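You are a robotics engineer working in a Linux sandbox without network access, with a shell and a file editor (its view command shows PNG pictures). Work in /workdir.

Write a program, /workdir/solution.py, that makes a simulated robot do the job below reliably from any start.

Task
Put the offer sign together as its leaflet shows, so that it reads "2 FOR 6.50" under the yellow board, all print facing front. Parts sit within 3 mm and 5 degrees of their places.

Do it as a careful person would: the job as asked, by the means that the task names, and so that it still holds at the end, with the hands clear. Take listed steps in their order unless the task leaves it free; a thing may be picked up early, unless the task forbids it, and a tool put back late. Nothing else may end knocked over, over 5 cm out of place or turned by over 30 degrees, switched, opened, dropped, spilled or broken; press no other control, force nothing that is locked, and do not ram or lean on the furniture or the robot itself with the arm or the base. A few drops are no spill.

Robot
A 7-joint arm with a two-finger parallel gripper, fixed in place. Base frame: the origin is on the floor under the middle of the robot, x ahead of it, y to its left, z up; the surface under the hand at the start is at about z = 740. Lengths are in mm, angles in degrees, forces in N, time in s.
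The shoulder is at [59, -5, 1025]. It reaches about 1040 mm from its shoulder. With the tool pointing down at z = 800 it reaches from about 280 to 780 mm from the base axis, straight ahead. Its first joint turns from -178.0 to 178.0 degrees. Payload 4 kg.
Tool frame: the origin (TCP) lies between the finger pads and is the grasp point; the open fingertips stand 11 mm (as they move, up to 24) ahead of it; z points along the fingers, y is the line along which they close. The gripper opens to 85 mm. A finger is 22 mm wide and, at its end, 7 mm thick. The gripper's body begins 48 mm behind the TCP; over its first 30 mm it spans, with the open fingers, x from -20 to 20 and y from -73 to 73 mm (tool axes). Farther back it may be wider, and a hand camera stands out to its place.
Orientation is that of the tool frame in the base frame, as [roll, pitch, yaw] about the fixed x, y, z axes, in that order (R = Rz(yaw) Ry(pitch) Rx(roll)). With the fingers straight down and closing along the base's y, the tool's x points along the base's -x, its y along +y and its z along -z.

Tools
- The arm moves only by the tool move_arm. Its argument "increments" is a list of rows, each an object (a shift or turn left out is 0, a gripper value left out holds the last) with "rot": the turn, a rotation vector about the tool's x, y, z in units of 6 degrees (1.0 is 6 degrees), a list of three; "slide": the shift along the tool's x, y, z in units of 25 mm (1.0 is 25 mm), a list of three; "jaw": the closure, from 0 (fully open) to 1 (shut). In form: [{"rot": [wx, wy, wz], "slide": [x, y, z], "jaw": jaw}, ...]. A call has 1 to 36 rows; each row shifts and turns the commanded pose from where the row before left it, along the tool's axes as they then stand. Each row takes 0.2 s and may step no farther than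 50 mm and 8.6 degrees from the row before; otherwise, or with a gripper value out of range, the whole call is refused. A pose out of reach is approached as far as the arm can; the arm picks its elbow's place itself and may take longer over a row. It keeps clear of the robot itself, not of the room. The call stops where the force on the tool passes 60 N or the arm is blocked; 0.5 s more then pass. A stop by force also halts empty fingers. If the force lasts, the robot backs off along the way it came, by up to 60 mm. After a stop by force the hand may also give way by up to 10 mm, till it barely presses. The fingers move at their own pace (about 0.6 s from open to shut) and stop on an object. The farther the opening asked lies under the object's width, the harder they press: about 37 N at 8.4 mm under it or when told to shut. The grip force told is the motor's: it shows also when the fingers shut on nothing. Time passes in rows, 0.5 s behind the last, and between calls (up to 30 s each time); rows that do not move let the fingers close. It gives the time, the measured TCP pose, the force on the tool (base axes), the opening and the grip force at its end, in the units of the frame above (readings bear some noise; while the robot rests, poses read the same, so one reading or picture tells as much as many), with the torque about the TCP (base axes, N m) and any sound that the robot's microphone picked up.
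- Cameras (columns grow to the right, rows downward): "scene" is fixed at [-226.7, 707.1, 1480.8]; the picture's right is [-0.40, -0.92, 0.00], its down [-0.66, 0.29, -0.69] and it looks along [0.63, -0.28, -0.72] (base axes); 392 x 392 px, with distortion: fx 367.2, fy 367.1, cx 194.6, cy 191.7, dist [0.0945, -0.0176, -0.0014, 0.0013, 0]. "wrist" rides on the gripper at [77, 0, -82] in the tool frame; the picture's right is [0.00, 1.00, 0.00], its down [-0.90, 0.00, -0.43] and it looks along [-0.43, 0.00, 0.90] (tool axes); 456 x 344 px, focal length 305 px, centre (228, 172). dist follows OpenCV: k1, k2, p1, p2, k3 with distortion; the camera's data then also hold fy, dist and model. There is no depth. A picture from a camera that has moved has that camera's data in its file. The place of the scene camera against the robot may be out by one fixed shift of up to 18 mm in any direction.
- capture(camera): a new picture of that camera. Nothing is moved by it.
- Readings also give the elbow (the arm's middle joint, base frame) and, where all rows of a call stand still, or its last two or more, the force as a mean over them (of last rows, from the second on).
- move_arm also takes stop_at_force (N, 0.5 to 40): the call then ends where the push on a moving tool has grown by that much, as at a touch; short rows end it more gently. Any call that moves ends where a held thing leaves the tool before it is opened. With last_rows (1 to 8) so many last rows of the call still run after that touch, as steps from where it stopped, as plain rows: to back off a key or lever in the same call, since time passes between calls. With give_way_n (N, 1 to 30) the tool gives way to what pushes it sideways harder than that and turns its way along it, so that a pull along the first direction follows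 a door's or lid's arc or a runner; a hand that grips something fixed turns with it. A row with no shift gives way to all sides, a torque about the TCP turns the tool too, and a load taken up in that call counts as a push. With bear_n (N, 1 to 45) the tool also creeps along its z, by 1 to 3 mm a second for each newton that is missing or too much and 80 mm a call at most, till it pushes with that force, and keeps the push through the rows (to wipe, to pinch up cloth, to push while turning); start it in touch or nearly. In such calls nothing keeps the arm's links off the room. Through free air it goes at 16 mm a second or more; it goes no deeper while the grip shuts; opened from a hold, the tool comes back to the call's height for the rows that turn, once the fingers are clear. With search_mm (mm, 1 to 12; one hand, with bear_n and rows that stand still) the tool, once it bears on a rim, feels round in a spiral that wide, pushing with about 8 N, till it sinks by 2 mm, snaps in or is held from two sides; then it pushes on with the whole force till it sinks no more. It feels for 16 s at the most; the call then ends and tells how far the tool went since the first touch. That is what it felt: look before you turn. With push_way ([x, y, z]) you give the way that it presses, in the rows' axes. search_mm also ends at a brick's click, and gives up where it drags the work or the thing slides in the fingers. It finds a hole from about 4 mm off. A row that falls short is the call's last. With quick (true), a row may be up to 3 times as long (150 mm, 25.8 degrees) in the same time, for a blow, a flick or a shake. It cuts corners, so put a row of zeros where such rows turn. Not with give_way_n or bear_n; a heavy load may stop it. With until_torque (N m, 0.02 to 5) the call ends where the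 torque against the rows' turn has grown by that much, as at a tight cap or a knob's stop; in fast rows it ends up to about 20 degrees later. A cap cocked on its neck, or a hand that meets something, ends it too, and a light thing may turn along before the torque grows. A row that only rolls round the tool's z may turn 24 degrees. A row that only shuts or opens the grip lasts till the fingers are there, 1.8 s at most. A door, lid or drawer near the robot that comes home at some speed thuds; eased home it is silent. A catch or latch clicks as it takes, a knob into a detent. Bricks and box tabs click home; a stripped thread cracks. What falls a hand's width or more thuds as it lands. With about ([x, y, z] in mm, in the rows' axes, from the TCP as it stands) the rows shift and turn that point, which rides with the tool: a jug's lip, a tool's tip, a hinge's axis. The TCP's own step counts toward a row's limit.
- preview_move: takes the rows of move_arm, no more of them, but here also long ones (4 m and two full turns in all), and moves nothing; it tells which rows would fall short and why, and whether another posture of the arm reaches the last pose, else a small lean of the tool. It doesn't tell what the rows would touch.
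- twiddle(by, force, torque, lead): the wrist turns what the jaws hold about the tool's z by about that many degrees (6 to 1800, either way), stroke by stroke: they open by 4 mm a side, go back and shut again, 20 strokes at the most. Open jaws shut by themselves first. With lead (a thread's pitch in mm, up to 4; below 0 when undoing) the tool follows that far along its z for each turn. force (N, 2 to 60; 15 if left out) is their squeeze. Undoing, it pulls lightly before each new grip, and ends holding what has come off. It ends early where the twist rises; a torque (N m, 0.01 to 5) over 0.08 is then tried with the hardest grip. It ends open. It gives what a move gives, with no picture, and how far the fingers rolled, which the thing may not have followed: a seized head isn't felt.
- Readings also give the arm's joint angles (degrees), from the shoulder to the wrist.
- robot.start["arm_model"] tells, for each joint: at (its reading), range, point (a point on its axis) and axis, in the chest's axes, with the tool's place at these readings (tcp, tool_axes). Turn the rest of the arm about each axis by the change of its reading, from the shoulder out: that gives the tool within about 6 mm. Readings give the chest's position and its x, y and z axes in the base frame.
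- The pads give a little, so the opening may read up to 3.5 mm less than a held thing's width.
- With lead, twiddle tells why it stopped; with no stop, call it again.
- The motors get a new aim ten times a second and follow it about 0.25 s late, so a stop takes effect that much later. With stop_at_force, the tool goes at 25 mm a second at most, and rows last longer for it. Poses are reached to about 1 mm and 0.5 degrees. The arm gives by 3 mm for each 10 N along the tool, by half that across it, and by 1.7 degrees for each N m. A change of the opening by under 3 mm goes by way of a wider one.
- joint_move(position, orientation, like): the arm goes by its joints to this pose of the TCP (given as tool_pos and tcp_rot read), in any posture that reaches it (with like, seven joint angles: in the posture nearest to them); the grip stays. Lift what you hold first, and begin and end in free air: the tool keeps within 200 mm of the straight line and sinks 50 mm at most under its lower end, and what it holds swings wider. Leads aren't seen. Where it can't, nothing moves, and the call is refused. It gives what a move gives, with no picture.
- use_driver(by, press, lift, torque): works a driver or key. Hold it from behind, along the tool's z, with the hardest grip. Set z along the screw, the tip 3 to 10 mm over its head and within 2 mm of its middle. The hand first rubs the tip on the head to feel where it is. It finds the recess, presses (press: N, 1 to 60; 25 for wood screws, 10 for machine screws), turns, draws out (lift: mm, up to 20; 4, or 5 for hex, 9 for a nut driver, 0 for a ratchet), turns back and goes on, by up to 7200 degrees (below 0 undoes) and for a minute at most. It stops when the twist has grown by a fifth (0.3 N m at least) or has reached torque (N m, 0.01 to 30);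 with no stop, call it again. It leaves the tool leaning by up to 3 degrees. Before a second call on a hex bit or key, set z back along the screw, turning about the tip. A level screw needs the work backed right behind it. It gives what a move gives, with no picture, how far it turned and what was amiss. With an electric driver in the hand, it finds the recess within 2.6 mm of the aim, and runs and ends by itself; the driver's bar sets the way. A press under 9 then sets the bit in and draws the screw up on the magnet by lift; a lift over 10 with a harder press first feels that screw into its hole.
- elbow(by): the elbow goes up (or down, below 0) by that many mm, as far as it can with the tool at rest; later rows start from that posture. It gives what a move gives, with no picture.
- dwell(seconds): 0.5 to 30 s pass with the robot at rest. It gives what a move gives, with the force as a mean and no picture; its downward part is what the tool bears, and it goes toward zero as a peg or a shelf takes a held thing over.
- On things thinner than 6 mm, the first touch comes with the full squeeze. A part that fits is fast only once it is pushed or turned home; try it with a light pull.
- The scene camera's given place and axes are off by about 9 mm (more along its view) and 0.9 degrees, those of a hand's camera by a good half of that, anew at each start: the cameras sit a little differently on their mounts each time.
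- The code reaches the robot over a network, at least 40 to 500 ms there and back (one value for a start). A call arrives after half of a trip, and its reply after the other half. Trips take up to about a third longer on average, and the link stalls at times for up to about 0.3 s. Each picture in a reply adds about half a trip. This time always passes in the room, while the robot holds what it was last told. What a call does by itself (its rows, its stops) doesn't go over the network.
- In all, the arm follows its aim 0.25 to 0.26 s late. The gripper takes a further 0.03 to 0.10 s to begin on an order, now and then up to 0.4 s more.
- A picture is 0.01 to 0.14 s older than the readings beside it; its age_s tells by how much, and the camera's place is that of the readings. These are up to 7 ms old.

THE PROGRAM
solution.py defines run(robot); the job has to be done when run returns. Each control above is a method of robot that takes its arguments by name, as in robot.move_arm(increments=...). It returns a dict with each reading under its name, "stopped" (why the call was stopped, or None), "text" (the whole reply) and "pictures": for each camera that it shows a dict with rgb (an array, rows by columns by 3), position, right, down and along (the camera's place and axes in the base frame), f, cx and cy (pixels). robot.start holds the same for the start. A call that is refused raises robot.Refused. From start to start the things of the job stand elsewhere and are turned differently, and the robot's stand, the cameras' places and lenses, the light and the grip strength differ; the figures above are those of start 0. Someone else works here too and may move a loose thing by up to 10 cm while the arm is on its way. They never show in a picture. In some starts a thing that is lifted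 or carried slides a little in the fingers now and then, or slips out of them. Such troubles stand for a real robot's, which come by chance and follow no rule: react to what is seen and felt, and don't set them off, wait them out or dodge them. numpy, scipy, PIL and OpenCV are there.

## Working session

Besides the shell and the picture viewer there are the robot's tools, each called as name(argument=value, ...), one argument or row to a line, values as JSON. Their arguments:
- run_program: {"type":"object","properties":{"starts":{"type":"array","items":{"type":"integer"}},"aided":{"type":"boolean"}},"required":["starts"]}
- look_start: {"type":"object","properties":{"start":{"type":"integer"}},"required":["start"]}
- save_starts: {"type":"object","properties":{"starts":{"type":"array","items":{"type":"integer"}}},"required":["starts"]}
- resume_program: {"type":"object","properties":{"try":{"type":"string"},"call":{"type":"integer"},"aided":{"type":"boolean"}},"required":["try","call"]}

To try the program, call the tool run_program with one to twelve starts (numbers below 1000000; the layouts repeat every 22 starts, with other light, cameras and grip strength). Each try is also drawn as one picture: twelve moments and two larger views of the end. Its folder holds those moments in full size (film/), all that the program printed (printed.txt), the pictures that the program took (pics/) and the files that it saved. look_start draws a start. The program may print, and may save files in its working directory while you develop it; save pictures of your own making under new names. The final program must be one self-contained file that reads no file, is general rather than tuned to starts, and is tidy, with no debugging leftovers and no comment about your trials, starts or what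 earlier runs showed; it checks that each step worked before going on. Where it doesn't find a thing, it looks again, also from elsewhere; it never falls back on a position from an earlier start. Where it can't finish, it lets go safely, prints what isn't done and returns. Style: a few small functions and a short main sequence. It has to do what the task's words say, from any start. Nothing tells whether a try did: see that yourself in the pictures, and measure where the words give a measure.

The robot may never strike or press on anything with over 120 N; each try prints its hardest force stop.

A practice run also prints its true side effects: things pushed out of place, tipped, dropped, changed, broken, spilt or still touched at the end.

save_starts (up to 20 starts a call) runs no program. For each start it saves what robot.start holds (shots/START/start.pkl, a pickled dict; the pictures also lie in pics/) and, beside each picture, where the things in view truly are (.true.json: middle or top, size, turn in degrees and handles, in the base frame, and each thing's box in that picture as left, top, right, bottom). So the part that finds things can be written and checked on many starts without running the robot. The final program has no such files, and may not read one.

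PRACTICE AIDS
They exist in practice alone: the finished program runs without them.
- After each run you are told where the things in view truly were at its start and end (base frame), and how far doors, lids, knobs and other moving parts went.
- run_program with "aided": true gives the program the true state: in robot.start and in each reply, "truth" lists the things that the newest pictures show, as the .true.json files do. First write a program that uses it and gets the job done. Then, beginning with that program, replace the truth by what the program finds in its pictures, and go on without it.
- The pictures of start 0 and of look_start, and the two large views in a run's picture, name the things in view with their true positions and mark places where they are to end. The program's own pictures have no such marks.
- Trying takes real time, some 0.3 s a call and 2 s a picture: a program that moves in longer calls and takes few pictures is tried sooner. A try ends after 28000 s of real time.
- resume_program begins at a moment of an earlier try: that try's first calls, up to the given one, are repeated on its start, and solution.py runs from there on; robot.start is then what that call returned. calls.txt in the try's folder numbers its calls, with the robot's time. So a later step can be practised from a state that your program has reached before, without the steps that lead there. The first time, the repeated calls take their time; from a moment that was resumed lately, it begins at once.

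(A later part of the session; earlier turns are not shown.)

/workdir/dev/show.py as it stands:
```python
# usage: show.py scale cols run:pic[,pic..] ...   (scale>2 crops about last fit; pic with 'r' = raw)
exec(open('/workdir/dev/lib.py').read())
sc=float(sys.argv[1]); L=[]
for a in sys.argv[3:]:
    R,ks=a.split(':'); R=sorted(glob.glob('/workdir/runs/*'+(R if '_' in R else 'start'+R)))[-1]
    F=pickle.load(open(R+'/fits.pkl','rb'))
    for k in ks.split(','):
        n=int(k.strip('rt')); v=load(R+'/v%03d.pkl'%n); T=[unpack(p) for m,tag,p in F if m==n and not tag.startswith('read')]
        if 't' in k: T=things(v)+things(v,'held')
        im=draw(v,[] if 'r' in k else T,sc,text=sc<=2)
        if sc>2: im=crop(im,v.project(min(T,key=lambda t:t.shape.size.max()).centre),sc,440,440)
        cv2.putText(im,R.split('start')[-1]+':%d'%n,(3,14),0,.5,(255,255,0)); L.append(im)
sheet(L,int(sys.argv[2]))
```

View /workdir/runs/014_start180/film.png

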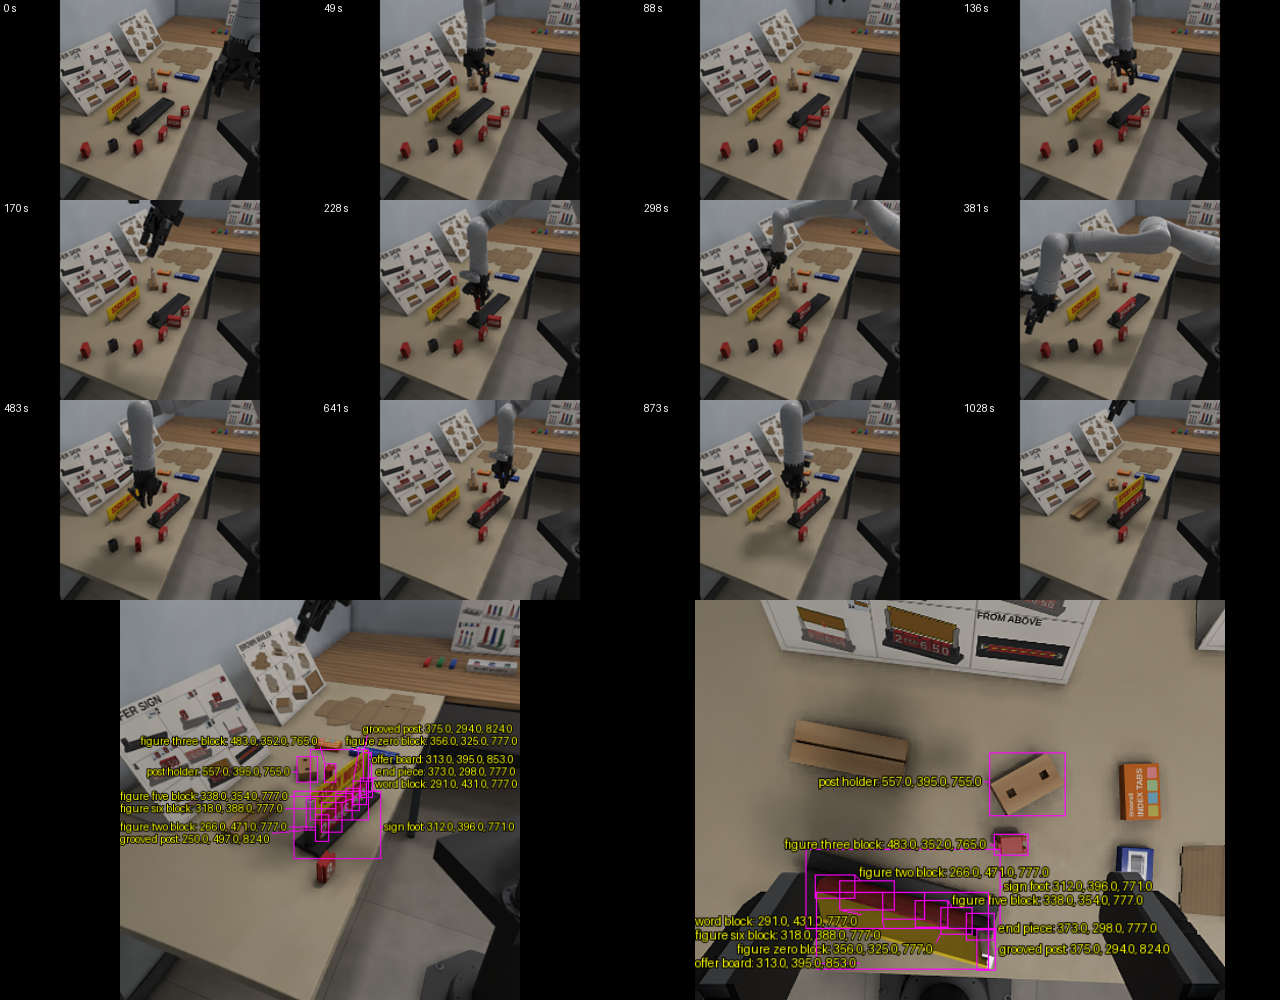

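```bash
cd /workdir && mkdir -p bak && cp -r src bak/src_014; for s in 176 177 179 180; do echo == $s; grep -E 'TROUBLE|DONE|SEAT|RESTAGE|EXTRA|END|MOUNT' runs/014_start$s/log.txt | cut -c1-160; done; sed -n '/FETCH left post/,$p' runs/014_start180/log.txt | cut -c1-200
```

```text
== 176
MOUNT [-3.6  3.  -1. ] [-0.2 -0.   0. ] score 0.67 foot [331.8 476.3 740. ] [  0.    0.  -47.4]
RESTAGE 2 [221.7 326.1 740. ] [  0.    0.  -29.6]
  SEAT [0.4 0.  1.2] [-0.1 -0.1 -0.2]
DONE 2 [ 0.4 -0.3  0. ] [0.1 0.2 0.2]
  SEAT [-0.3  0.7  1. ] [ 0.  -0.  -0.2]
DONE FOR [0.4 0.2 0.3] [-0.   0.  -0.3]
  SEAT [-0.2 -0.2  1. ] [0.  0.3 0. ]
DONE 6. [ 0.4 -0.5  0. ] [ 0.   0.3 -0.1]
  SEAT [-0.3  0.3  0.7] [ 0.  -0.  -0.1]
DONE 5 [-0.2 -0.4 -0.4] [ 0.1  0.2 -0. ]
  SEAT [-0.   0.4  1.3] [-0.1 -0.   0.1]
DONE 0 [ 0.2  0.1 -0. ] [-0.1  0.4  0.3]
  SEAT [0.3 0.5 0.1] [-0.  -0.1 -0.3]
DONE end piece [0.  0.2 0.2] [-0.  -0.1 -0.4]
  SEAT [-0.1  0.2 -0.6] [0.  0.1 0.2]
DONE left post [-0.5  0.1 -0.6] [-0.   0.3 -0.4]
  SEAT [-0.3 -0.  -0.1] [0.  0.2 0.4]
DONE right post [-0.9 -0.2  0.3] [-0.1  0.2  0.8]
  SEAT [-0.5  0.3 -0. ] [ 0.   0.1 -0.1]
DONE board [0.3 0.1 0.4] [ 0.1  0.1 -0.1]
END cpu 49 pics 57 calls 233
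== 177
MOUNT [ 1.  -0.3 -3.6] [0.5 0.  0.1] score 0.67 foot [279.  496.4 740. ] [  0.    0.  -30.5]
  SEAT [0.2 0.3 1. ] [-0.2 -0.1  0. ]
DONE 2 [ 0.6 -0.   0.3] [-0.2 -0.1  0.3]
RESTAGE FOR [245.7 284.9 740. ] [  0.    0.  149.1]
  SEAT [0.5 0.2 0.9] [ 0.  -0.2  0.3]
DONE FOR [0.6 0.  0.4] [ 0.  -0.1  0. ]
RESTAGE 6. [606.4 386.1 740. ] [ 0.   0.  31.7]
  SEAT [-0.6  0.5  0.5] [ 0.2 -0.1 -0.1]
DONE 6. [ 0.5  0.2 -0.7] [ 0.1 -0.1 -0.5]
  SEAT [0.  0.6 1. ] [-0.1 -0.3 -0.1]
DONE 5 [ 1.2  0.1 -0.8] [-0.  -0.1  0.1]
RESTAGE 0 [ 44.6 486.1 740. ] [ 0.   0.  91.8]
  SEAT [-0.5  0.3  1. ] [ 0.1 -0.1  0. ]
DONE 0 [-0.3  0.3  0.1] [0.1 0.2 0. ]
  SEAT [ 0.9  0.3 -0.4] [ 0.1  0.1 -0. ]
DONE end piece [ 0.6  0.1 -0.5] [ 0.1 -0.1 -0.4]
  SEAT [-0.6  0.3  0.1] [0.1 0.1 0. ]
DONE left post [-0.3  0.2 -0. ] [ 0.1 -0.   0.1]
  SEAT [ 1.  -0.8 -0. ] [ 0.   0.2 -0.2]
DONE right post [ 1.1 -0.5 -0.4] [ 0.1  0.1 -0.4]
  SEAT [ 0.5 -0.1 -0.2] [ 0.1 -0.1  0.1]
DONE board [ 0.2 -0.5  1.7] [-0.1 -0.2  0. ]
END cpu 50 pics 66 calls 287
== 179
MOUNT [ 1.5 -0.6  5.2] [-0.6 -0.  -0. ] score 0.63 foot [423.7 429.8 740. ] [  0.    0.  -47.1]
  SEAT [0.5 0.1 0.4] [-0.   0.1  0.1]
DONE 2 [ 0.9 -0.3 -0.2] [-0.   0.1 -0.4]
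  SEAT [0.8 0.4 1.1] [ 0.   0.1 -0.2]
DONE FOR [ 0.6 -0.2  0.4] [ 0.1  0.2 -0.4]
  SEAT [0.4 0.3 0.6] [-0.2 -0.  -0. ]
DONE 6. [ 1.   0.1 -0.5] [-0.2 -0.  -0.1]
  SEAT [0.1 0.2 0.3] [-0.2 -0.  -0.3]
DONE 5 [ 1.3  0.  -1. ] [-0.2 -0.1 -1. ]
RESTAGE 0 [202.  536.5 740. ] [ 0.   0.  66.4]
  SEAT [0.6 0.  0.4] [-0.2  0.1 -0. ]
DONE 0 [ 1.1 -0.5 -1.1] [-0.2  0.2 -0.3]
RESTAGE end piece [390.4 651.5 740. ] [  -0.    -0.  -135.7]
  SEAT [ 0.4  0.7 -0. ] [-0.1  0.1  0.1]
DONE end piece [ 0.4  0.3 -0.4] [-0.1  0.3 -0.2]
  SEAT [-0.4  0.6 -0.7] [0.2 0.  0.1]
DONE left post [-0.3  0.4 -0.7] [ 0.   0.1 -0.3]
  SEAT [-0.6 -0.5  0.2] [-0.1 -0.1  0.1]
DONE right post [-0.4 -0.2 -0.4] [-0.1 -0.1  0.2]
  SEAT [-0.1  0.4  0.1] [ 0.   0.  -0.2]
DONE board [ 0.9 -0.5  0.4] [-0.4 -0.  -0.2]
END cpu 47 pics 63 calls 265
== 180
MOUNT [ 0.3 -0.1 10.6] [-0.5 -0.1  0.3] score 0.09 foot [309.7 490.6 740. ] [  0.    0.  -58.8]
TROUBLE the pictures of the foot do not agree call 24
MOUNT [0.5 0.2 9.2] [-0.5 -0.1 -0. ] score 0.48 foot [307.4 403.7 740. ] [  0.    0.  121.8]
  SEAT [0.3 0.  2.5] [-0.1 -0.2 -0.1]
DONE 2 [0.3 0.1 1.5] [-0.2 -0.1 -0.4]
  SEAT [-0.1  0.3  1.4] [0.1 0.1 0.3]
DONE FOR [0.5 0.3 1.4] [ 0.1 -0.   0.6]
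RESTAGE 6. [626.7 495.8 740. ] [  0.   0. -46.]
  SEAT [0.8 0.1 2.2] [-0.  -0.2  0.2]
DONE 6. [-0.7  0.4  1.1] [ 0.  -0.3  0.2]
  SEAT [ 0.5 -0.1  1.7] [ 0.1  0.1 -0.2]
DONE 5 [0.3 0.1 1.4] [0.1 0.1 0.1]
RESTAGE 0 [194.2 805.9 740. ] [  0.    0.  159.4]
  EXTRA move_arm 184 {'heard': 'thud'}
TROUBLE the arm stopped on its way (stopped in row 12: the held thing left the tool; the commanded pose is now the measured one) call 184
  SEAT [0.6 0.2 1.7] [-0.2  0.1 -0.1]
DONE 0 [ 0.9 -0.1  1.4] [-0.1  0.1  0.5]
  SEAT [-0.3 -0.3  1.4] [ 0.1 -0.3  0.1]
DONE end piece [ 0.7 -0.1  0.6] [ 0.  -0.   0.8]
TROUBLE the post does not go home call 285
TROUBLE no foot is in sight call 296
  SEAT [0.1 0.5 0.8] [ 0.  -0.1  0.2]
DONE left post [-0.   0.2  1.1] [-0.  -0.1  0.3]
  SEAT [-0.4 -0.2 -0.3] [ 0.1  0.1 -0.2]
DONE right post [-0.6 -0.1 -0.6] [-0.  -0.2 -0.3]
  SEAT [0.1 0.3 0.3] [ 0.   0.  -0.1]
DONE board [0.6 0.5 1.2] [-0.  -0.   0.1]
END cpu 194 pics 105 calls 382
FETCH left post call 269
  [pic 76 call 271 t=704] q [ 28.  47. -28.  56.  22.  79. 137.]
    track rack 0.73 [-1.1  1.1  0. ] [ 0.   0.  -0.1]
    track post 0.79 [-0.  0.  0.] [-0.1 -0.2 -0.7]
    track post 0.62 [0.  0.1 0. ] [-0.2  0.1 -0.6]
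    track post 0.65 [ 0.1 -0.   0. ] [ 0.1  0.1 -0.8]
    track post 0.52 [-0.  -0.1  0. ] [ 0.2 -0.1 -0.7]
    track post 0.67 [-0. -0.  0.] [-0.3 -0.3  0.5]
    track post 0.61 [-0.   0.1  0. ] [-0.4  0.3  1.6]
    track post 0.63 [0.1 0.  0. ] [0.3 0.4 1.8]
    track post 0.49 [ 0.  -0.1  0. ] [ 0.5 -0.3  2. ]
  [pic 77 call 274 t=715] q [  55.   52.   36.   58.  -28.   78. -129.]
    track post 0.81 [0.  0.2 0. ] [ 0. -0.  1.]
  move True {'stop_at_force': 4} err [-0.1  0.6 -0.4] [-0.1  0.  -0.2] F [-0.2, 0.0, -0.5] Tq [-0.02, 0.02, 0.0] w 32.3  call 276
  move True {'stop_at_force': 15} err [-0.7 -0.6 -0.1] [-0.1  0.  -0.1] F [-0.1, 0.3, -0.3] Tq [-0.01, -0.04, -0.01] w 14.0  call 278
  PICKED post grasp [ 0.  0. 99.] [180.   0.   0.] w 14.0 40.7
  [pic 78 call 280 t=729] q [  84.   38.   26.   81.  -17.   66. -114.]
    track post 0.78 [0.3 0.3 0.9] [ 0.2 -0.5  0. ]
    track foot 0.80 [ 0.3  0.3 -0. ] [0.  0.  0.2]
    shift [-0.18  0.06  0.  ]
  move True {'step': 1.2, 'stop_at_force': 4} err [-0.6  0.  -0. ] [ 0.1  0.1 -0.1] F [0.8, -0.8, 0.2] Tq [-0.07, -0.11, -0.02] w 14.0  call 283
  move True {'step': 4, 'stop_at_force': 10} err [-0.7 -0.3 -0.2] [-0.   0.  -0.1] F [0.4, -0.1, -1.0] Tq [-0.02, -0.01, -0.01] w 14.0  call 284
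  move False {'step': 1.2, 'stop_at_force': 8} err [-0.7 -0.3 -8.9] [ 0.1  0.  -0.1] F [-0.1, -1.2, 0.4] Tq [-0.04, -0.03, 0.0] w 14.0 stopped in row 13: touch call 285
TROUBLE the post does not go home call 285
  move True {'stop_at_force': 15} err [-0.3  0.9 -0.5] [-0.1 -0.  -0. ] F [0.7, 0.6, -0.7] Tq [-0.01, 0.0, 0.01] w 14.0  call 286
  [pic 79 call 288 t=752] q [ 32.  16.  30.  74. -11.  65.   9.]
  [pic 80 call 290 t=755] q [43. 15. 21. 74. -8. 65.  6.]
  [pic 81 call 292 t=759] q [55. 15. 12. 74. -5. 65.  4.]
  [pic 82 call 294 t=762] q [69. 15.  6. 73. -3. 65.  3.]
  [pic 83 call 296 t=765] q [80. 14. -3. 74.  1. 64.  0.]
SURVEY stand [403. 598.] 126 0.68; leaflet [639. 679.] -49 0.00; rack [556. 395.] -13 0.81; post [531. 401.] -103 0.00; post [581. 389.] -103 0.00; block34 [481. 351.] -41 0.81; block34 [153. 502.] -5
TROUBLE no foot is in sight call 296
  move True {'stop_at_force': 15} err [ 1.1 -2.1  0.6] [-0. -0. -0.] F [-0.6, -1.1, -1.2] Tq [0.0, -0.01, 0.04] w 14.0  call 297
  [pic 84 call 299 t=807] q [16. 16. 26. 74. -8. 84.  7.]
  [pic 85 call 301 t=810] q [ 15.  16.  25.  74. -11.  58.   8.]
  [pic 86 call 303 t=814] q [32. 15. 14. 74. -4. 83.  4.]
  [pic 87 call 305 t=817] q [33. 15. 15. 74. -7. 58.  5.]
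  [pic 88 call 307 t=820] q [49. 15.  4. 74. -1. 84.  2.]
  [pic 89 call 309 t=823] q [50. 15.  5. 73. -3. 58.  2.]
  [pic 90 call 311 t=827] q [66. 15. -7. 74.  2. 83. -1.]
  [pic 91 call 313 t=830] q [68. 15. -5. 74.  2. 58. -1.]
  [pic 92 call 315 t=834] q [ 76.  16. -28.  74.   8.  84.  -6.]
  [pic 93 call 317 t=837] q [ 75.  17. -32.  73.  14.  58.  -9.]
SURVEY foot [313. 395.] -58 0.84; stand [406. 599.] 126 0.68; leaflet [644. 684.] -49 0.00; rack [556. 393.] 166 0.70; post [581. 387.] 76 0.00; post [531. 399.] 76 0.00; block44 [156. 500.] -50 0.80;
  [pic 94 call 319 t=873] q [  73.   36.    8.   81.   -6.   64. -122.]
    track post 0.78 [-0.2  0.  -4.6] [-0.1  0.3  0. ]
    track foot 0.79 [-0.9  0.1 -0. ] [0.  0.  0.1]
    shift [-0.06  0.01  0.  ]
  move True {'step': 1.2, 'stop_at_force': 4} err [ 0.2 -0.5 -1. ] [0.  0.1 0.3] F [0.0, -0.2, -0.6] Tq [0.0, 0.03, -0.03] w 14.0  call 322
  move True {'step': 4, 'stop_at_force': 10} err [ 0.2 -0.3  0.6] [ 0.   0.1 -0.2] F [0.1, -0.1, -0.1] Tq [-0.01, -0.04, 0.0] w 14.0  call 323
  move False {'step': 1.2, 'stop_at_force': 8} err [-0.2 -0.4 -6.8] [ 0.   0.1 -0.2] F [0.1, -0.1, -0.1] Tq [0.0, -0.04, -0.05] w 14.0 stopped in row 13: touch call 324
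  SEAT [0.1 0.5 0.8] [ 0.  -0.1  0.2]
  [pic 95 call 328 t=892] q [  73.   36.    8.   78.   -6.   66. -122.]
    track foot 0.80 [-0.1 -0.1  0. ] [ 0.  0. -0.]
    track post 0.72 [-0.2 -0.3  0.3] [-0.   0.1  0.1]
DONE left post [-0.   0.2  1.1] [-0.  -0.1  0.3]
FETCH right post call 328
  [pic 96 call 331 t=902] q [ 22.  51. -46.  58.  36.  81. 129.]
    track rack 0.72 [-0.4 -2.3  0. ] [0.  0.  0.4]
    track post 0.58 [0.1 0.1 0. ] [0.4 0.4 1.9]
    track post 0.48 [ 0.2 -0.1  0. ] [ 0.6 -0.6  2.3]
    track post 0.64 [-0.1 -0.1  0. ] [-0.5 -0.3  0. ]
    track post 0.59 [-0.1  0.1  0. ] [-0.5  0.5  1.5]
    track post 0.20 [-0.  0.  0.] [0.2 0.4 0.6]
    track post 0.19 [ 0.1 -0.   0. ] [ 0.3 -0.4  1.5]
    track post 0.20 [-0.5 -0.5  0. ] [-1.9  1.9 -1.8]
    track post 0.21 [-0.3 -0.   0. ] [-0.5  1.   0.4]
  elbow [ 36.  44.  -8.  59.   7.  75. 145.] 
  [pic 97 call 335 t=915] q [  52.   60.   49.   45.  -41.   88. -122.]
    track post 0.75 [ 0.1 -0.2 -0. ] [ 0.  -0.   1.3]
  move True {'stop_at_force': 4} err [-0.3 -0.2 -1.2] [-0.1  0.1 -0.1] F [0.0, 0.0, 0.4] Tq [-0.05, -0.02, 0.04] w 31.6  call 337
  move True {'stop_at_force': 15} err [-0.2  0.1  1.6] [-0.  0. -0.] F [0.2, 0.7, -0.5] Tq [-0.02, -0.01, 0.02] w 13.8  call 339
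  PICKED post grasp [ 0.  0. 99.] [180.   0.   0.] w 13.8 40.2
  elbow [  46.   57.   29.   47.  -24.   81. -127.] 
  [pic 98 call 343 t=936] q [ 25.  27. -25. 100.  14.  56.  66.]
    track post 0.75 [ -0.5  -0.3 -12.8] [ 0.1 -0.6 -0. ]
    track foot 0.72 [-0.3  0.  -0. ] [ 0.   0.  -0.3]
    shift [-0.37  0.19  0.  ]
  move False {'step': 1.2, 'stop_at_force': 4} err [ 0.8 -0.2 -9.1] [-0.2  0.1 -0.2] F [0.3, 0.2, 1.6] Tq [-0.05, 0.01, -0.01] w 13.8 stopped in row 8: touch call 346
  [pic 99 call 349 t=947] q [ 26.  26. -26.  99.  14.  58.  65.]
    track post 0.80 [0.5 0.3 0.7] [0.1 0.1 0. ]
    track foot 0.74 [ 0.2 -0.1  0. ] [0.  0.  0.1]
    shift [-0.18  0.11  0.  ]
  move True {'step': 1.2, 'stop_at_force': 4} err [-0.   0.2  1.1] [-0.2  0.1 -0.2] F [-0.9, -0.4, 0.0] Tq [0.01, -0.03, 0.01] w 13.8  call 352
  move True {'step': 4, 'stop_at_force': 10} err [-0.   0.2  0.3] [ 0.1 -0.1  0.2] F [-0.8, 0.6, 0.1] Tq [-0.01, 0.02, 0.0] w 13.8  call 353
  move False {'step': 1.2, 'stop_at_force': 8} err [-0.3  0.4 -5.7] [ 0.1 -0.1  0.2] F [-0.1, -0.4, 0.7] Tq [0.01, 0.04, 0.02] w 13.8 stopped in row 14: touch call 354
  SEAT [-0.4 -0.2 -0.3] [ 0.1  0.1 -0.2]
  [pic 100 call 358 t=966] q [ 25.  25. -26.  98.  13.  60.  66.]
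    track foot 0.77 [-0.4 -0.3  0. ] [0.  0.  0.1]
    track post 0.74 [ 0.2  0.2 -0.3] [-0.1 -0.2  0. ]
DONE right post [-0.6 -0.1 -0.6] [-0.  -0.2 -0.3]
FETCH board call 358
  [pic 101 call 360 t=971] q [ 50.  53. -43.  40.  34.  93. 140.]
    track stand 0.55 [ 1.7 -0.2  0. ] [0.  0.  0.2]
    track board 0.69 [-0.3  0.8  0. ] [ 0.6  0.  -0.1]
    read_board board 0.69 [404.4 599.9 746. ] [ -0.6   0.3 -53.6]
  elbow [ 64.  48.   3.  41.  -2.  89. 155.] 
  [pic 102 call 364 t=983] q [  68.   67.   41.   29.  -37.   90. -103.]
    track board 0.93 [ 0.2 -0.2 -0. ] [ 0. -0.  0.]
  move True {'stop_at_force': 4} err [-0.5 -0.   0.4] [ 0.  -0.2 -0.2] F [-0.5, 0.0, -1.0] Tq [0.0, -0.03, 0.0] w 21.7  call 366
  move True {'stop_at_force': 15} err [-1.  -0.3  1.1] [ 0.  -0.1 -0.1] F [0.6, -0.4, -0.4] Tq [-0.02, 0.01, 0.01] w 3.0  call 368
  PICKED board grasp [ 0.   0.  71.8] [180.   0.   0.] w 3.0 35.4
  elbow [  65.   66.   22.   31.  -21.   86. -107.] 
  [pic 103 call 371 t=1001] q [  71.   17.   26.  104.   -9.   61. -101.]
    track foot 0.64 [0.9 0.4 0. ] [0. 0. 0.]
    shift [0.04 0.04 0.  ]
  move True {'step': 1.2, 'stop_at_force': 4} err [-0.2 -0.5  0.2] [ 0.  -0.   0.1] F [0.1, -0.4, -0.6] Tq [0.02, 0.01, -0.02] w 3.0  call 374
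  move True {'step': 4, 'stop_at_force': 10} err [-0.6  0.3  0.2] [ 0.  -0.   0.1] F [-0.6, 0.0, 0.0] Tq [0.03, 0.02, 0.02] w 3.0  call 375
  move False {'step': 1.2, 'stop_at_force': 8} err [ 0.1 -0.3 -6.3] [ 0.  -0.   0.1] F [-0.2, -0.5, 0.3] Tq [0.01, 0.02, 0.02] w 3.0 stopped in row 14: touch call 376
  SEAT [0.1 0.3 0.3] [ 0.   0.  -0.1]
  [pic 104 call 380 t=1023] q [  73.   28.   24.   92.  -13.   63. -104.]
    track foot 0.75 [-0.5 -0.1  0. ] [0. 0. 0.]
    track board 0.88 [0.  0.1 0.9] [-0.  -0.   0.2]
DONE board [0.6 0.5 1.2] [-0.  -0.   0.1]
  [pic 105 call 382 t=1028] q [51. 15.  5. 73. -2. 65.  2.]
END cpu 194 pics 105 calls 382
```

```bash
cd /workdir && cat > dev/slides.py <<'E'
import re,sys,glob
for f in sorted(sum([glob.glob('/workdir/runs/%s*/log.txt'%a) for a in sys.argv[1:]],[])):
    L=open(f).read().split('\n'); held=None; out=[]
    for i,l in enumerate(L):
        if 'PICKED' in l: held=l.strip(); nm=l.split('PICKED ')[1].split(' grasp')[0]
        elif held and ('SEAT' in l or "'stop_at_force': 3}" in l): held=None
        elif 'left the tool' in l and 'move' in l[:8]: out.append('   OUT '+str(held)+' | '+l[-60:]); held=None
        elif held and l.strip().startswith('track '+nm):
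            x=[float(a) for a in re.findall(r'-?\d+\.\d*',l.split(nm,1)[1])]
            if max(map(abs,x[1:]))>2 or x[0]<.6: out.append('   '+l.strip()+'   '+L[i-1].split(']')[0])
    print(f.split('/')[-2]); print('\n'.join(out))
E
python3 dev/slides.py 012 013 014 | grep -v '^$'
```

```text
012_start132
   track 2 0.51 [0.3 0.2 0.5] [-0. -0. -0.]     [pic 22 call 54 t=155
   track FOR 0.52 [0.4 0.  0.9] [-0.1 -0.6 -0. ]     [pic 26 call 76 t=209
   track 6. 0.52 [ 0.2 -0.3  0.1] [0.1 0.3 0. ]     [pic 30 call 99 t=267
   track 5 0.52 [0.3 0.1 0.4] [ 0.  -0.4 -0. ]     [pic 33 call 116 t=310
   track 0 0.51 [ 0.  -0.1  0.8] [-0.   0.1  0.1]     [pic 36 call 133 t=349
   track 0 0.51 [0.1 0.2 0. ] [-0.   0.2  0.1]     [pic 37 call 139 t=359
   track 0 0.51 [ 0.2 -0.  -0.3] [-0.  -0.1  0.1]     [pic 38 call 145 t=368
012_start141
013_start154
013_start156
   OUT PICKED end piece grasp [-2.7 -2.9 42.7] [-119.3 -119.3  -15.7] w 33.0 22.8 |  0.0 stopped in row 8: the held thing left the tool call 177
   track end piece 0.53 [ 0.3  0.2 -1.1] [ 0.   0.5 -0.1]     [pic 51 call 204 t=534
   track end piece 0.53 [ 3.  -0.2 -6.2] [-0.  -3.6 -0. ]     [pic 62 call 235 t=626
013_start163
   track 2 0.62 [ 1.5  0.1 -5.1] [-0.  -1.7  0. ]     [pic 20 call 53 t=156
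   track 6. 0.58 [-0.5  0.5  0.7] [ 0.  -0.5 -0.2]     [pic 28 call 95 t=257
   OUT PICKED 5 grasp [-0.  -0.  43.8] [  0. 180.   0.] w 21.9 39.3 | 0.1 stopped in row 22: the held thing left the tool call 116
   track 5 0.58 [-0.6  0.1  1.1] [-0.  0. -0.]     [pic 44 call 151 t=430
   track 0 0.58 [ 0.4  0.4 -0.4] [ 0.  -0.2 -0.1]     [pic 47 call 169 t=471
   track 0 0.59 [-0.  -0.2  0. ] [-0.   0.1  0.1]     [pic 48 call 175 t=482
   track end piece 0.48 [ 0.2 -0.1 -0.1] [-0.1  0.2  0. ]     [pic 52 call 194 t=524
013_start168
   track end piece 0.58 [-0.2  0.2  0.4] [ 0.1 -0.1 -0. ]     [pic 84 call 348 t=816
   track end piece 0.59 [-0.3 -0.1  0.1] [-0.1 -0.7  0.1]     [pic 85 call 354 t=826
   track end piece 0.57 [0.3 0.3 0.2] [-0. -0.  0.]     [pic 86 call 360 t=836
   track end piece 0.58 [-0.2 -0.  -0. ] [-0.   0.   0.1]     [pic 87 call 366 t=846
   track end piece 0.57 [-0.3 -0.1  0.4] [-0.   0.1  0.1]     [pic 88 call 372 t=856
   track end piece 0.58 [-0.4  0.  -0.5] [-0.1  0.1  0.1]     [pic 89 call 378 t=866
   track end piece 0.58 [0.4 0.  0.2] [ 0.  -0.1  0. ]     [pic 90 call 384 t=876
   track end piece 0.58 [ 0.2  0.  -0.4] [ 0.  -0.2  0. ]     [pic 102 call 419 t=971
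   track end piece 0.58 [ 0.5  0.1 -0. ] [ 0.  -0.2  0. ]     [pic 116 call 468 t=1093
   track end piece 0.59 [-0.1 -0.2 -0. ] [-0.   0.1  0. ]     [pic 117 call 474 t=1103
   track end piece 0.58 [-0.5 -0.1  0.3] [0.  0.1 0. ]     [pic 118 call 480 t=1113
   track end piece 0.57 [0.  0.1 0.1] [0. 0. 0.]     [pic 119 call 486 t=1122
014_start176
014_start177
   track 6. 0.70 [ 1.9 -0.3 -2.9] [-0.  -0.5 -0. ]     [pic 35 call 133 t=381
   track end piece 0.57 [ 1.4 -0.4 -2.1] [-0.2 -0.5  0.1]     [pic 50 call 205 t=561
   track end piece 0.59 [ 0.  -0.1  0. ] [-0.1 -0.   0. ]     [pic 51 call 211 t=572
   track end piece 0.59 [0.  0.  0.1] [-0.   0.1  0. ]     [pic 52 call 217 t=583
014_start179
   track 6. 0.69 [-0.   0.3 -4. ] [-0.  -1.9 -0.1]     [pic 31 call 100 t=267
   track 5 0.67 [ 0.1 -0.5 -5. ] [-0.1 -1.3 -0. ]     [pic 34 call 117 t=306
   track 0 0.78 [ 0.2 -0.5 -5.5] [ 0.  -0.5 -0. ]     [pic 37 call 134 t=343
   track end piece 0.60 [  0.   -0.1 -11.1] [-0.   0.7 -0. ]     [pic 44 call 168 t=424
   track end piece 0.55 [-0.6 -0.2 -0.1] [-0. -0. -0.]     [pic 47 call 182 t=456
   track end piece 0.55 [ 0.  -0.1 -0.1] [ 0. -0. -0.]     [pic 48 call 188 t=466
014_start180
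   track 2 0.67 [-1.   0.5  2.1] [ 0.   0.1 -0.2]     [pic 31 call 73 t=216
   track FOR 0.59 [-0.3  0.4  1. ] [ 0.2  0.4 -0.2]     [pic 36 call 98 t=266
   track 0 0.75 [-0.2  0.1  2.2] [ 0.7 -0.1  0.2]     [pic 51 call 171 t=448
   OUT PICKED 0 grasp [-0.  -0.  43.8] [  0. 180.   0.] w 22.1 40.5 | 0.0 stopped in row 12: the held thing left the tool call 184
   track end piece 0.57 [-0.4  0.2  1.5] [ 0.   0.1 -0.1]     [pic 70 call 236 t=641
   track end piece 0.55 [-0.2  0.5  0.1] [ 0.   0.  -0.1]     [pic 71 call 242 t=651
   track end piece 0.58 [ 0.  -0.3 -0. ] [-0.1 -0.   0. ]     [pic 72 call 248 t=661
   track end piece 0.57 [ 0.1 -0.1  0.1] [ 0. -0. -0.]     [pic 73 call 254 t=671
   track end piece 0.57 [-0.3  0.1 -0.1] [ 0.  0. -0.]     [pic 74 call 260 t=681
   track post 0.78 [-0.2  0.  -4.6] [-0.1  0.3  0. ]     [pic 94 call 319 t=873
   track post 0.75 [ -0.5  -0.3 -12.8] [ 0.1 -0.6 -0. ]     [pic 98 call 343 t=936
```

```bash
cd /workdir && sed -n '/pic 70 /,/FETCH left/p' runs/014_start180/log.txt | cut -c1-190 | grep -v '\[pic'; sed -n '/pic 50 /,/FETCH left/p' runs/014_start177/log.txt | cut -c1-190| grep -v '\[pic'; python3 dev/show.py 3 3 180:70,70r,75 177:50,50r,53
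```

```text
    track end piece 0.57 [-0.4  0.2  1.5] [ 0.   0.1 -0.1]
    track foot 0.68 [ 0.2 -0.   0. ] [0. 0. 0.]
    shift [-0.14  0.12  0.  ]
  move False {'step': 1.2, 'stop_at_force': 4} err [  0.   -0.5 -11.6] [ 0.1 -0.   0.1] F [0.0, -0.5, 1.2] Tq [0.0, 0.02, 0.04] w 22.0 stopped in row 5: touch call 239
    track end piece 0.55 [-0.2  0.5  0.1] [ 0.   0.  -0.1]
    track foot 0.65 [-0.1  0.1  0. ] [0. 0. 0.]
    shift [-0.12  0.17  0.  ]
  move False {'step': 1.2, 'stop_at_force': 4} err [  0.7  -0.4 -11.7] [ 0.2  0.1 -0.3] F [-1.0, 0.7, 0.3] Tq [0.0, -0.01, -0.02] w 22.0 stopped in row 5: touch call 245
    track end piece 0.58 [ 0.  -0.3 -0. ] [-0.1 -0.   0. ]
    track foot 0.66 [-0.  -0.2  0. ] [0. 0. 0.]
    shift [0.09 0.17 0.  ]
  move False {'step': 1.2, 'stop_at_force': 4} err [ -0.9  -0.4 -11.4] [ 0.3 -0.   0.2] F [0.7, -0.2, 0.4] Tq [-0.02, 0.01, -0.02] w 22.0 stopped in row 5: touch call 251
    track end piece 0.57 [ 0.1 -0.1  0.1] [ 0. -0. -0.]
    track foot 0.64 [-0.1 -0.   0. ] [0. 0. 0.]
    shift [-0.06  0.15  0.  ]
  move False {'step': 1.2, 'stop_at_force': 4} err [  0.1   1.  -11.4] [-0.2  0.2 -0.3] F [-0.4, 0.3, 1.2] Tq [-0.02, 0.02, 0.01] w 22.0 stopped in row 5: touch call 257
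    track end piece 0.57 [-0.3  0.1 -0.1] [ 0.  0. -0.]
    track foot 0.66 [-0.2  0.2  0. ] [ 0.  0. -0.]
    shift [-0.14  0.18  0.  ]
  move True {'step': 1.2, 'stop_at_force': 4} err [ 0.3 -0.8  0.5] [ 0.  -0.3 -0.1] F [-0.3, -0.2, 0.0] Tq [0.02, -0.01, -0.05] w 22.0  call 263
  move True {'step': 4, 'stop_at_force': 10} err [ 0.2 -0.5  0.2] [ 0.  -0.3 -0.1] F [0.8, 0.0, -0.7] Tq [-0.05, 0.01, 0.01] w 22.0  call 264
  move False {'step': 1.2, 'stop_at_force': 8} err [ 0.5 -0.4 -7.4] [-0.1 -0.3 -0.1] F [-0.3, 0.3, 0.9] Tq [-0.01, -0.02, -0.01] w 22.0 stopped in row 12: touch call 265
  SEAT [-0.3 -0.3  1.4] [ 0.1 -0.3  0.1]
    track foot 0.66 [-0.3 -0.3  0. ] [ 0.   0.  -0.2]
    track end piece 0.79 [ 0.8 -0.5 -0.8] [-0.   0.3  0.6]
DONE end piece [ 0.7 -0.1  0.6] [ 0.  -0.   0.8]
FETCH left post call 269
    track end piece 0.57 [ 1.4 -0.4 -2.1] [-0.2 -0.5  0.1]
    track foot 0.70 [-0.6  0.1  0. ] [ 0.  0. -0.]
    shift [0.19 0.17 0.  ]
  move False {'step': 1.2, 'stop_at_force': 4} err [-0.3 -0.9 -9.3] [-0.1 -0.1 -0.3] F [-0.3, 0.3, -0.6] Tq [0.01, -0.02, 0.01] w 22.3 stopped in row 8: touch call 208
    track end piece 0.59 [ 0.  -0.1  0. ] [-0.1 -0.   0. ]
    track foot 0.72 [ 0. -0.  0.] [ 0.   0.  -0.1]
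    shift [ 0.12 -0.22  0.  ]
  move False {'step': 1.2, 'stop_at_force': 4} err [ 0.6  0.6 -9.7] [-0.  -0.2 -0.3] F [-0.8, -0.3, -0.5] Tq [0.01, 0.0, -0.04] w 22.3 stopped in row 6: touch call 214
    track end piece 0.59 [0.  0.  0.1] [-0.   0.1  0. ]
    track foot 0.70 [-0.1  0.   0. ] [ 0.  0. -0.]
    shift [ 0.15 -0.15  0.  ]
  move True {'step': 1.2, 'stop_at_force': 4} err [0.7 1.8 1. ] [ 0.  -0.1 -0.3] F [-0.2, 0.7, 0.7] Tq [-0.01, 0.02, -0.01] w 22.3  call 220
  move True {'step': 4, 'stop_at_force': 10} err [-0.6 -0.3 -0.9] [ 0.  -0.1 -0.2] F [2.2, -0.2, -0.2] Tq [0.03, -0.02, 0.03] w 22.3  call 221
  move False {'step': 1.2, 'stop_at_force': 8} err [-0.9  0.3 -5.6] [-0.1  0.1  0. ] F [-0.7, -0.8, -0.1] Tq [0.0, 0.02, 0.03] w 22.3 stopped in row 15: touch call 222
  SEAT [ 0.9  0.3 -0.4] [ 0.1  0.1 -0. ]
    track foot 0.70 [-0.1 -0.   0. ] [0.  0.  0.2]
    track end piece 0.74 [-0.4  0.1 -0.1] [-0.  -0.2 -0.3]
DONE end piece [ 0.6  0.1 -0.5] [ 0.1 -0.1 -0.4]
FETCH left post call 226
```

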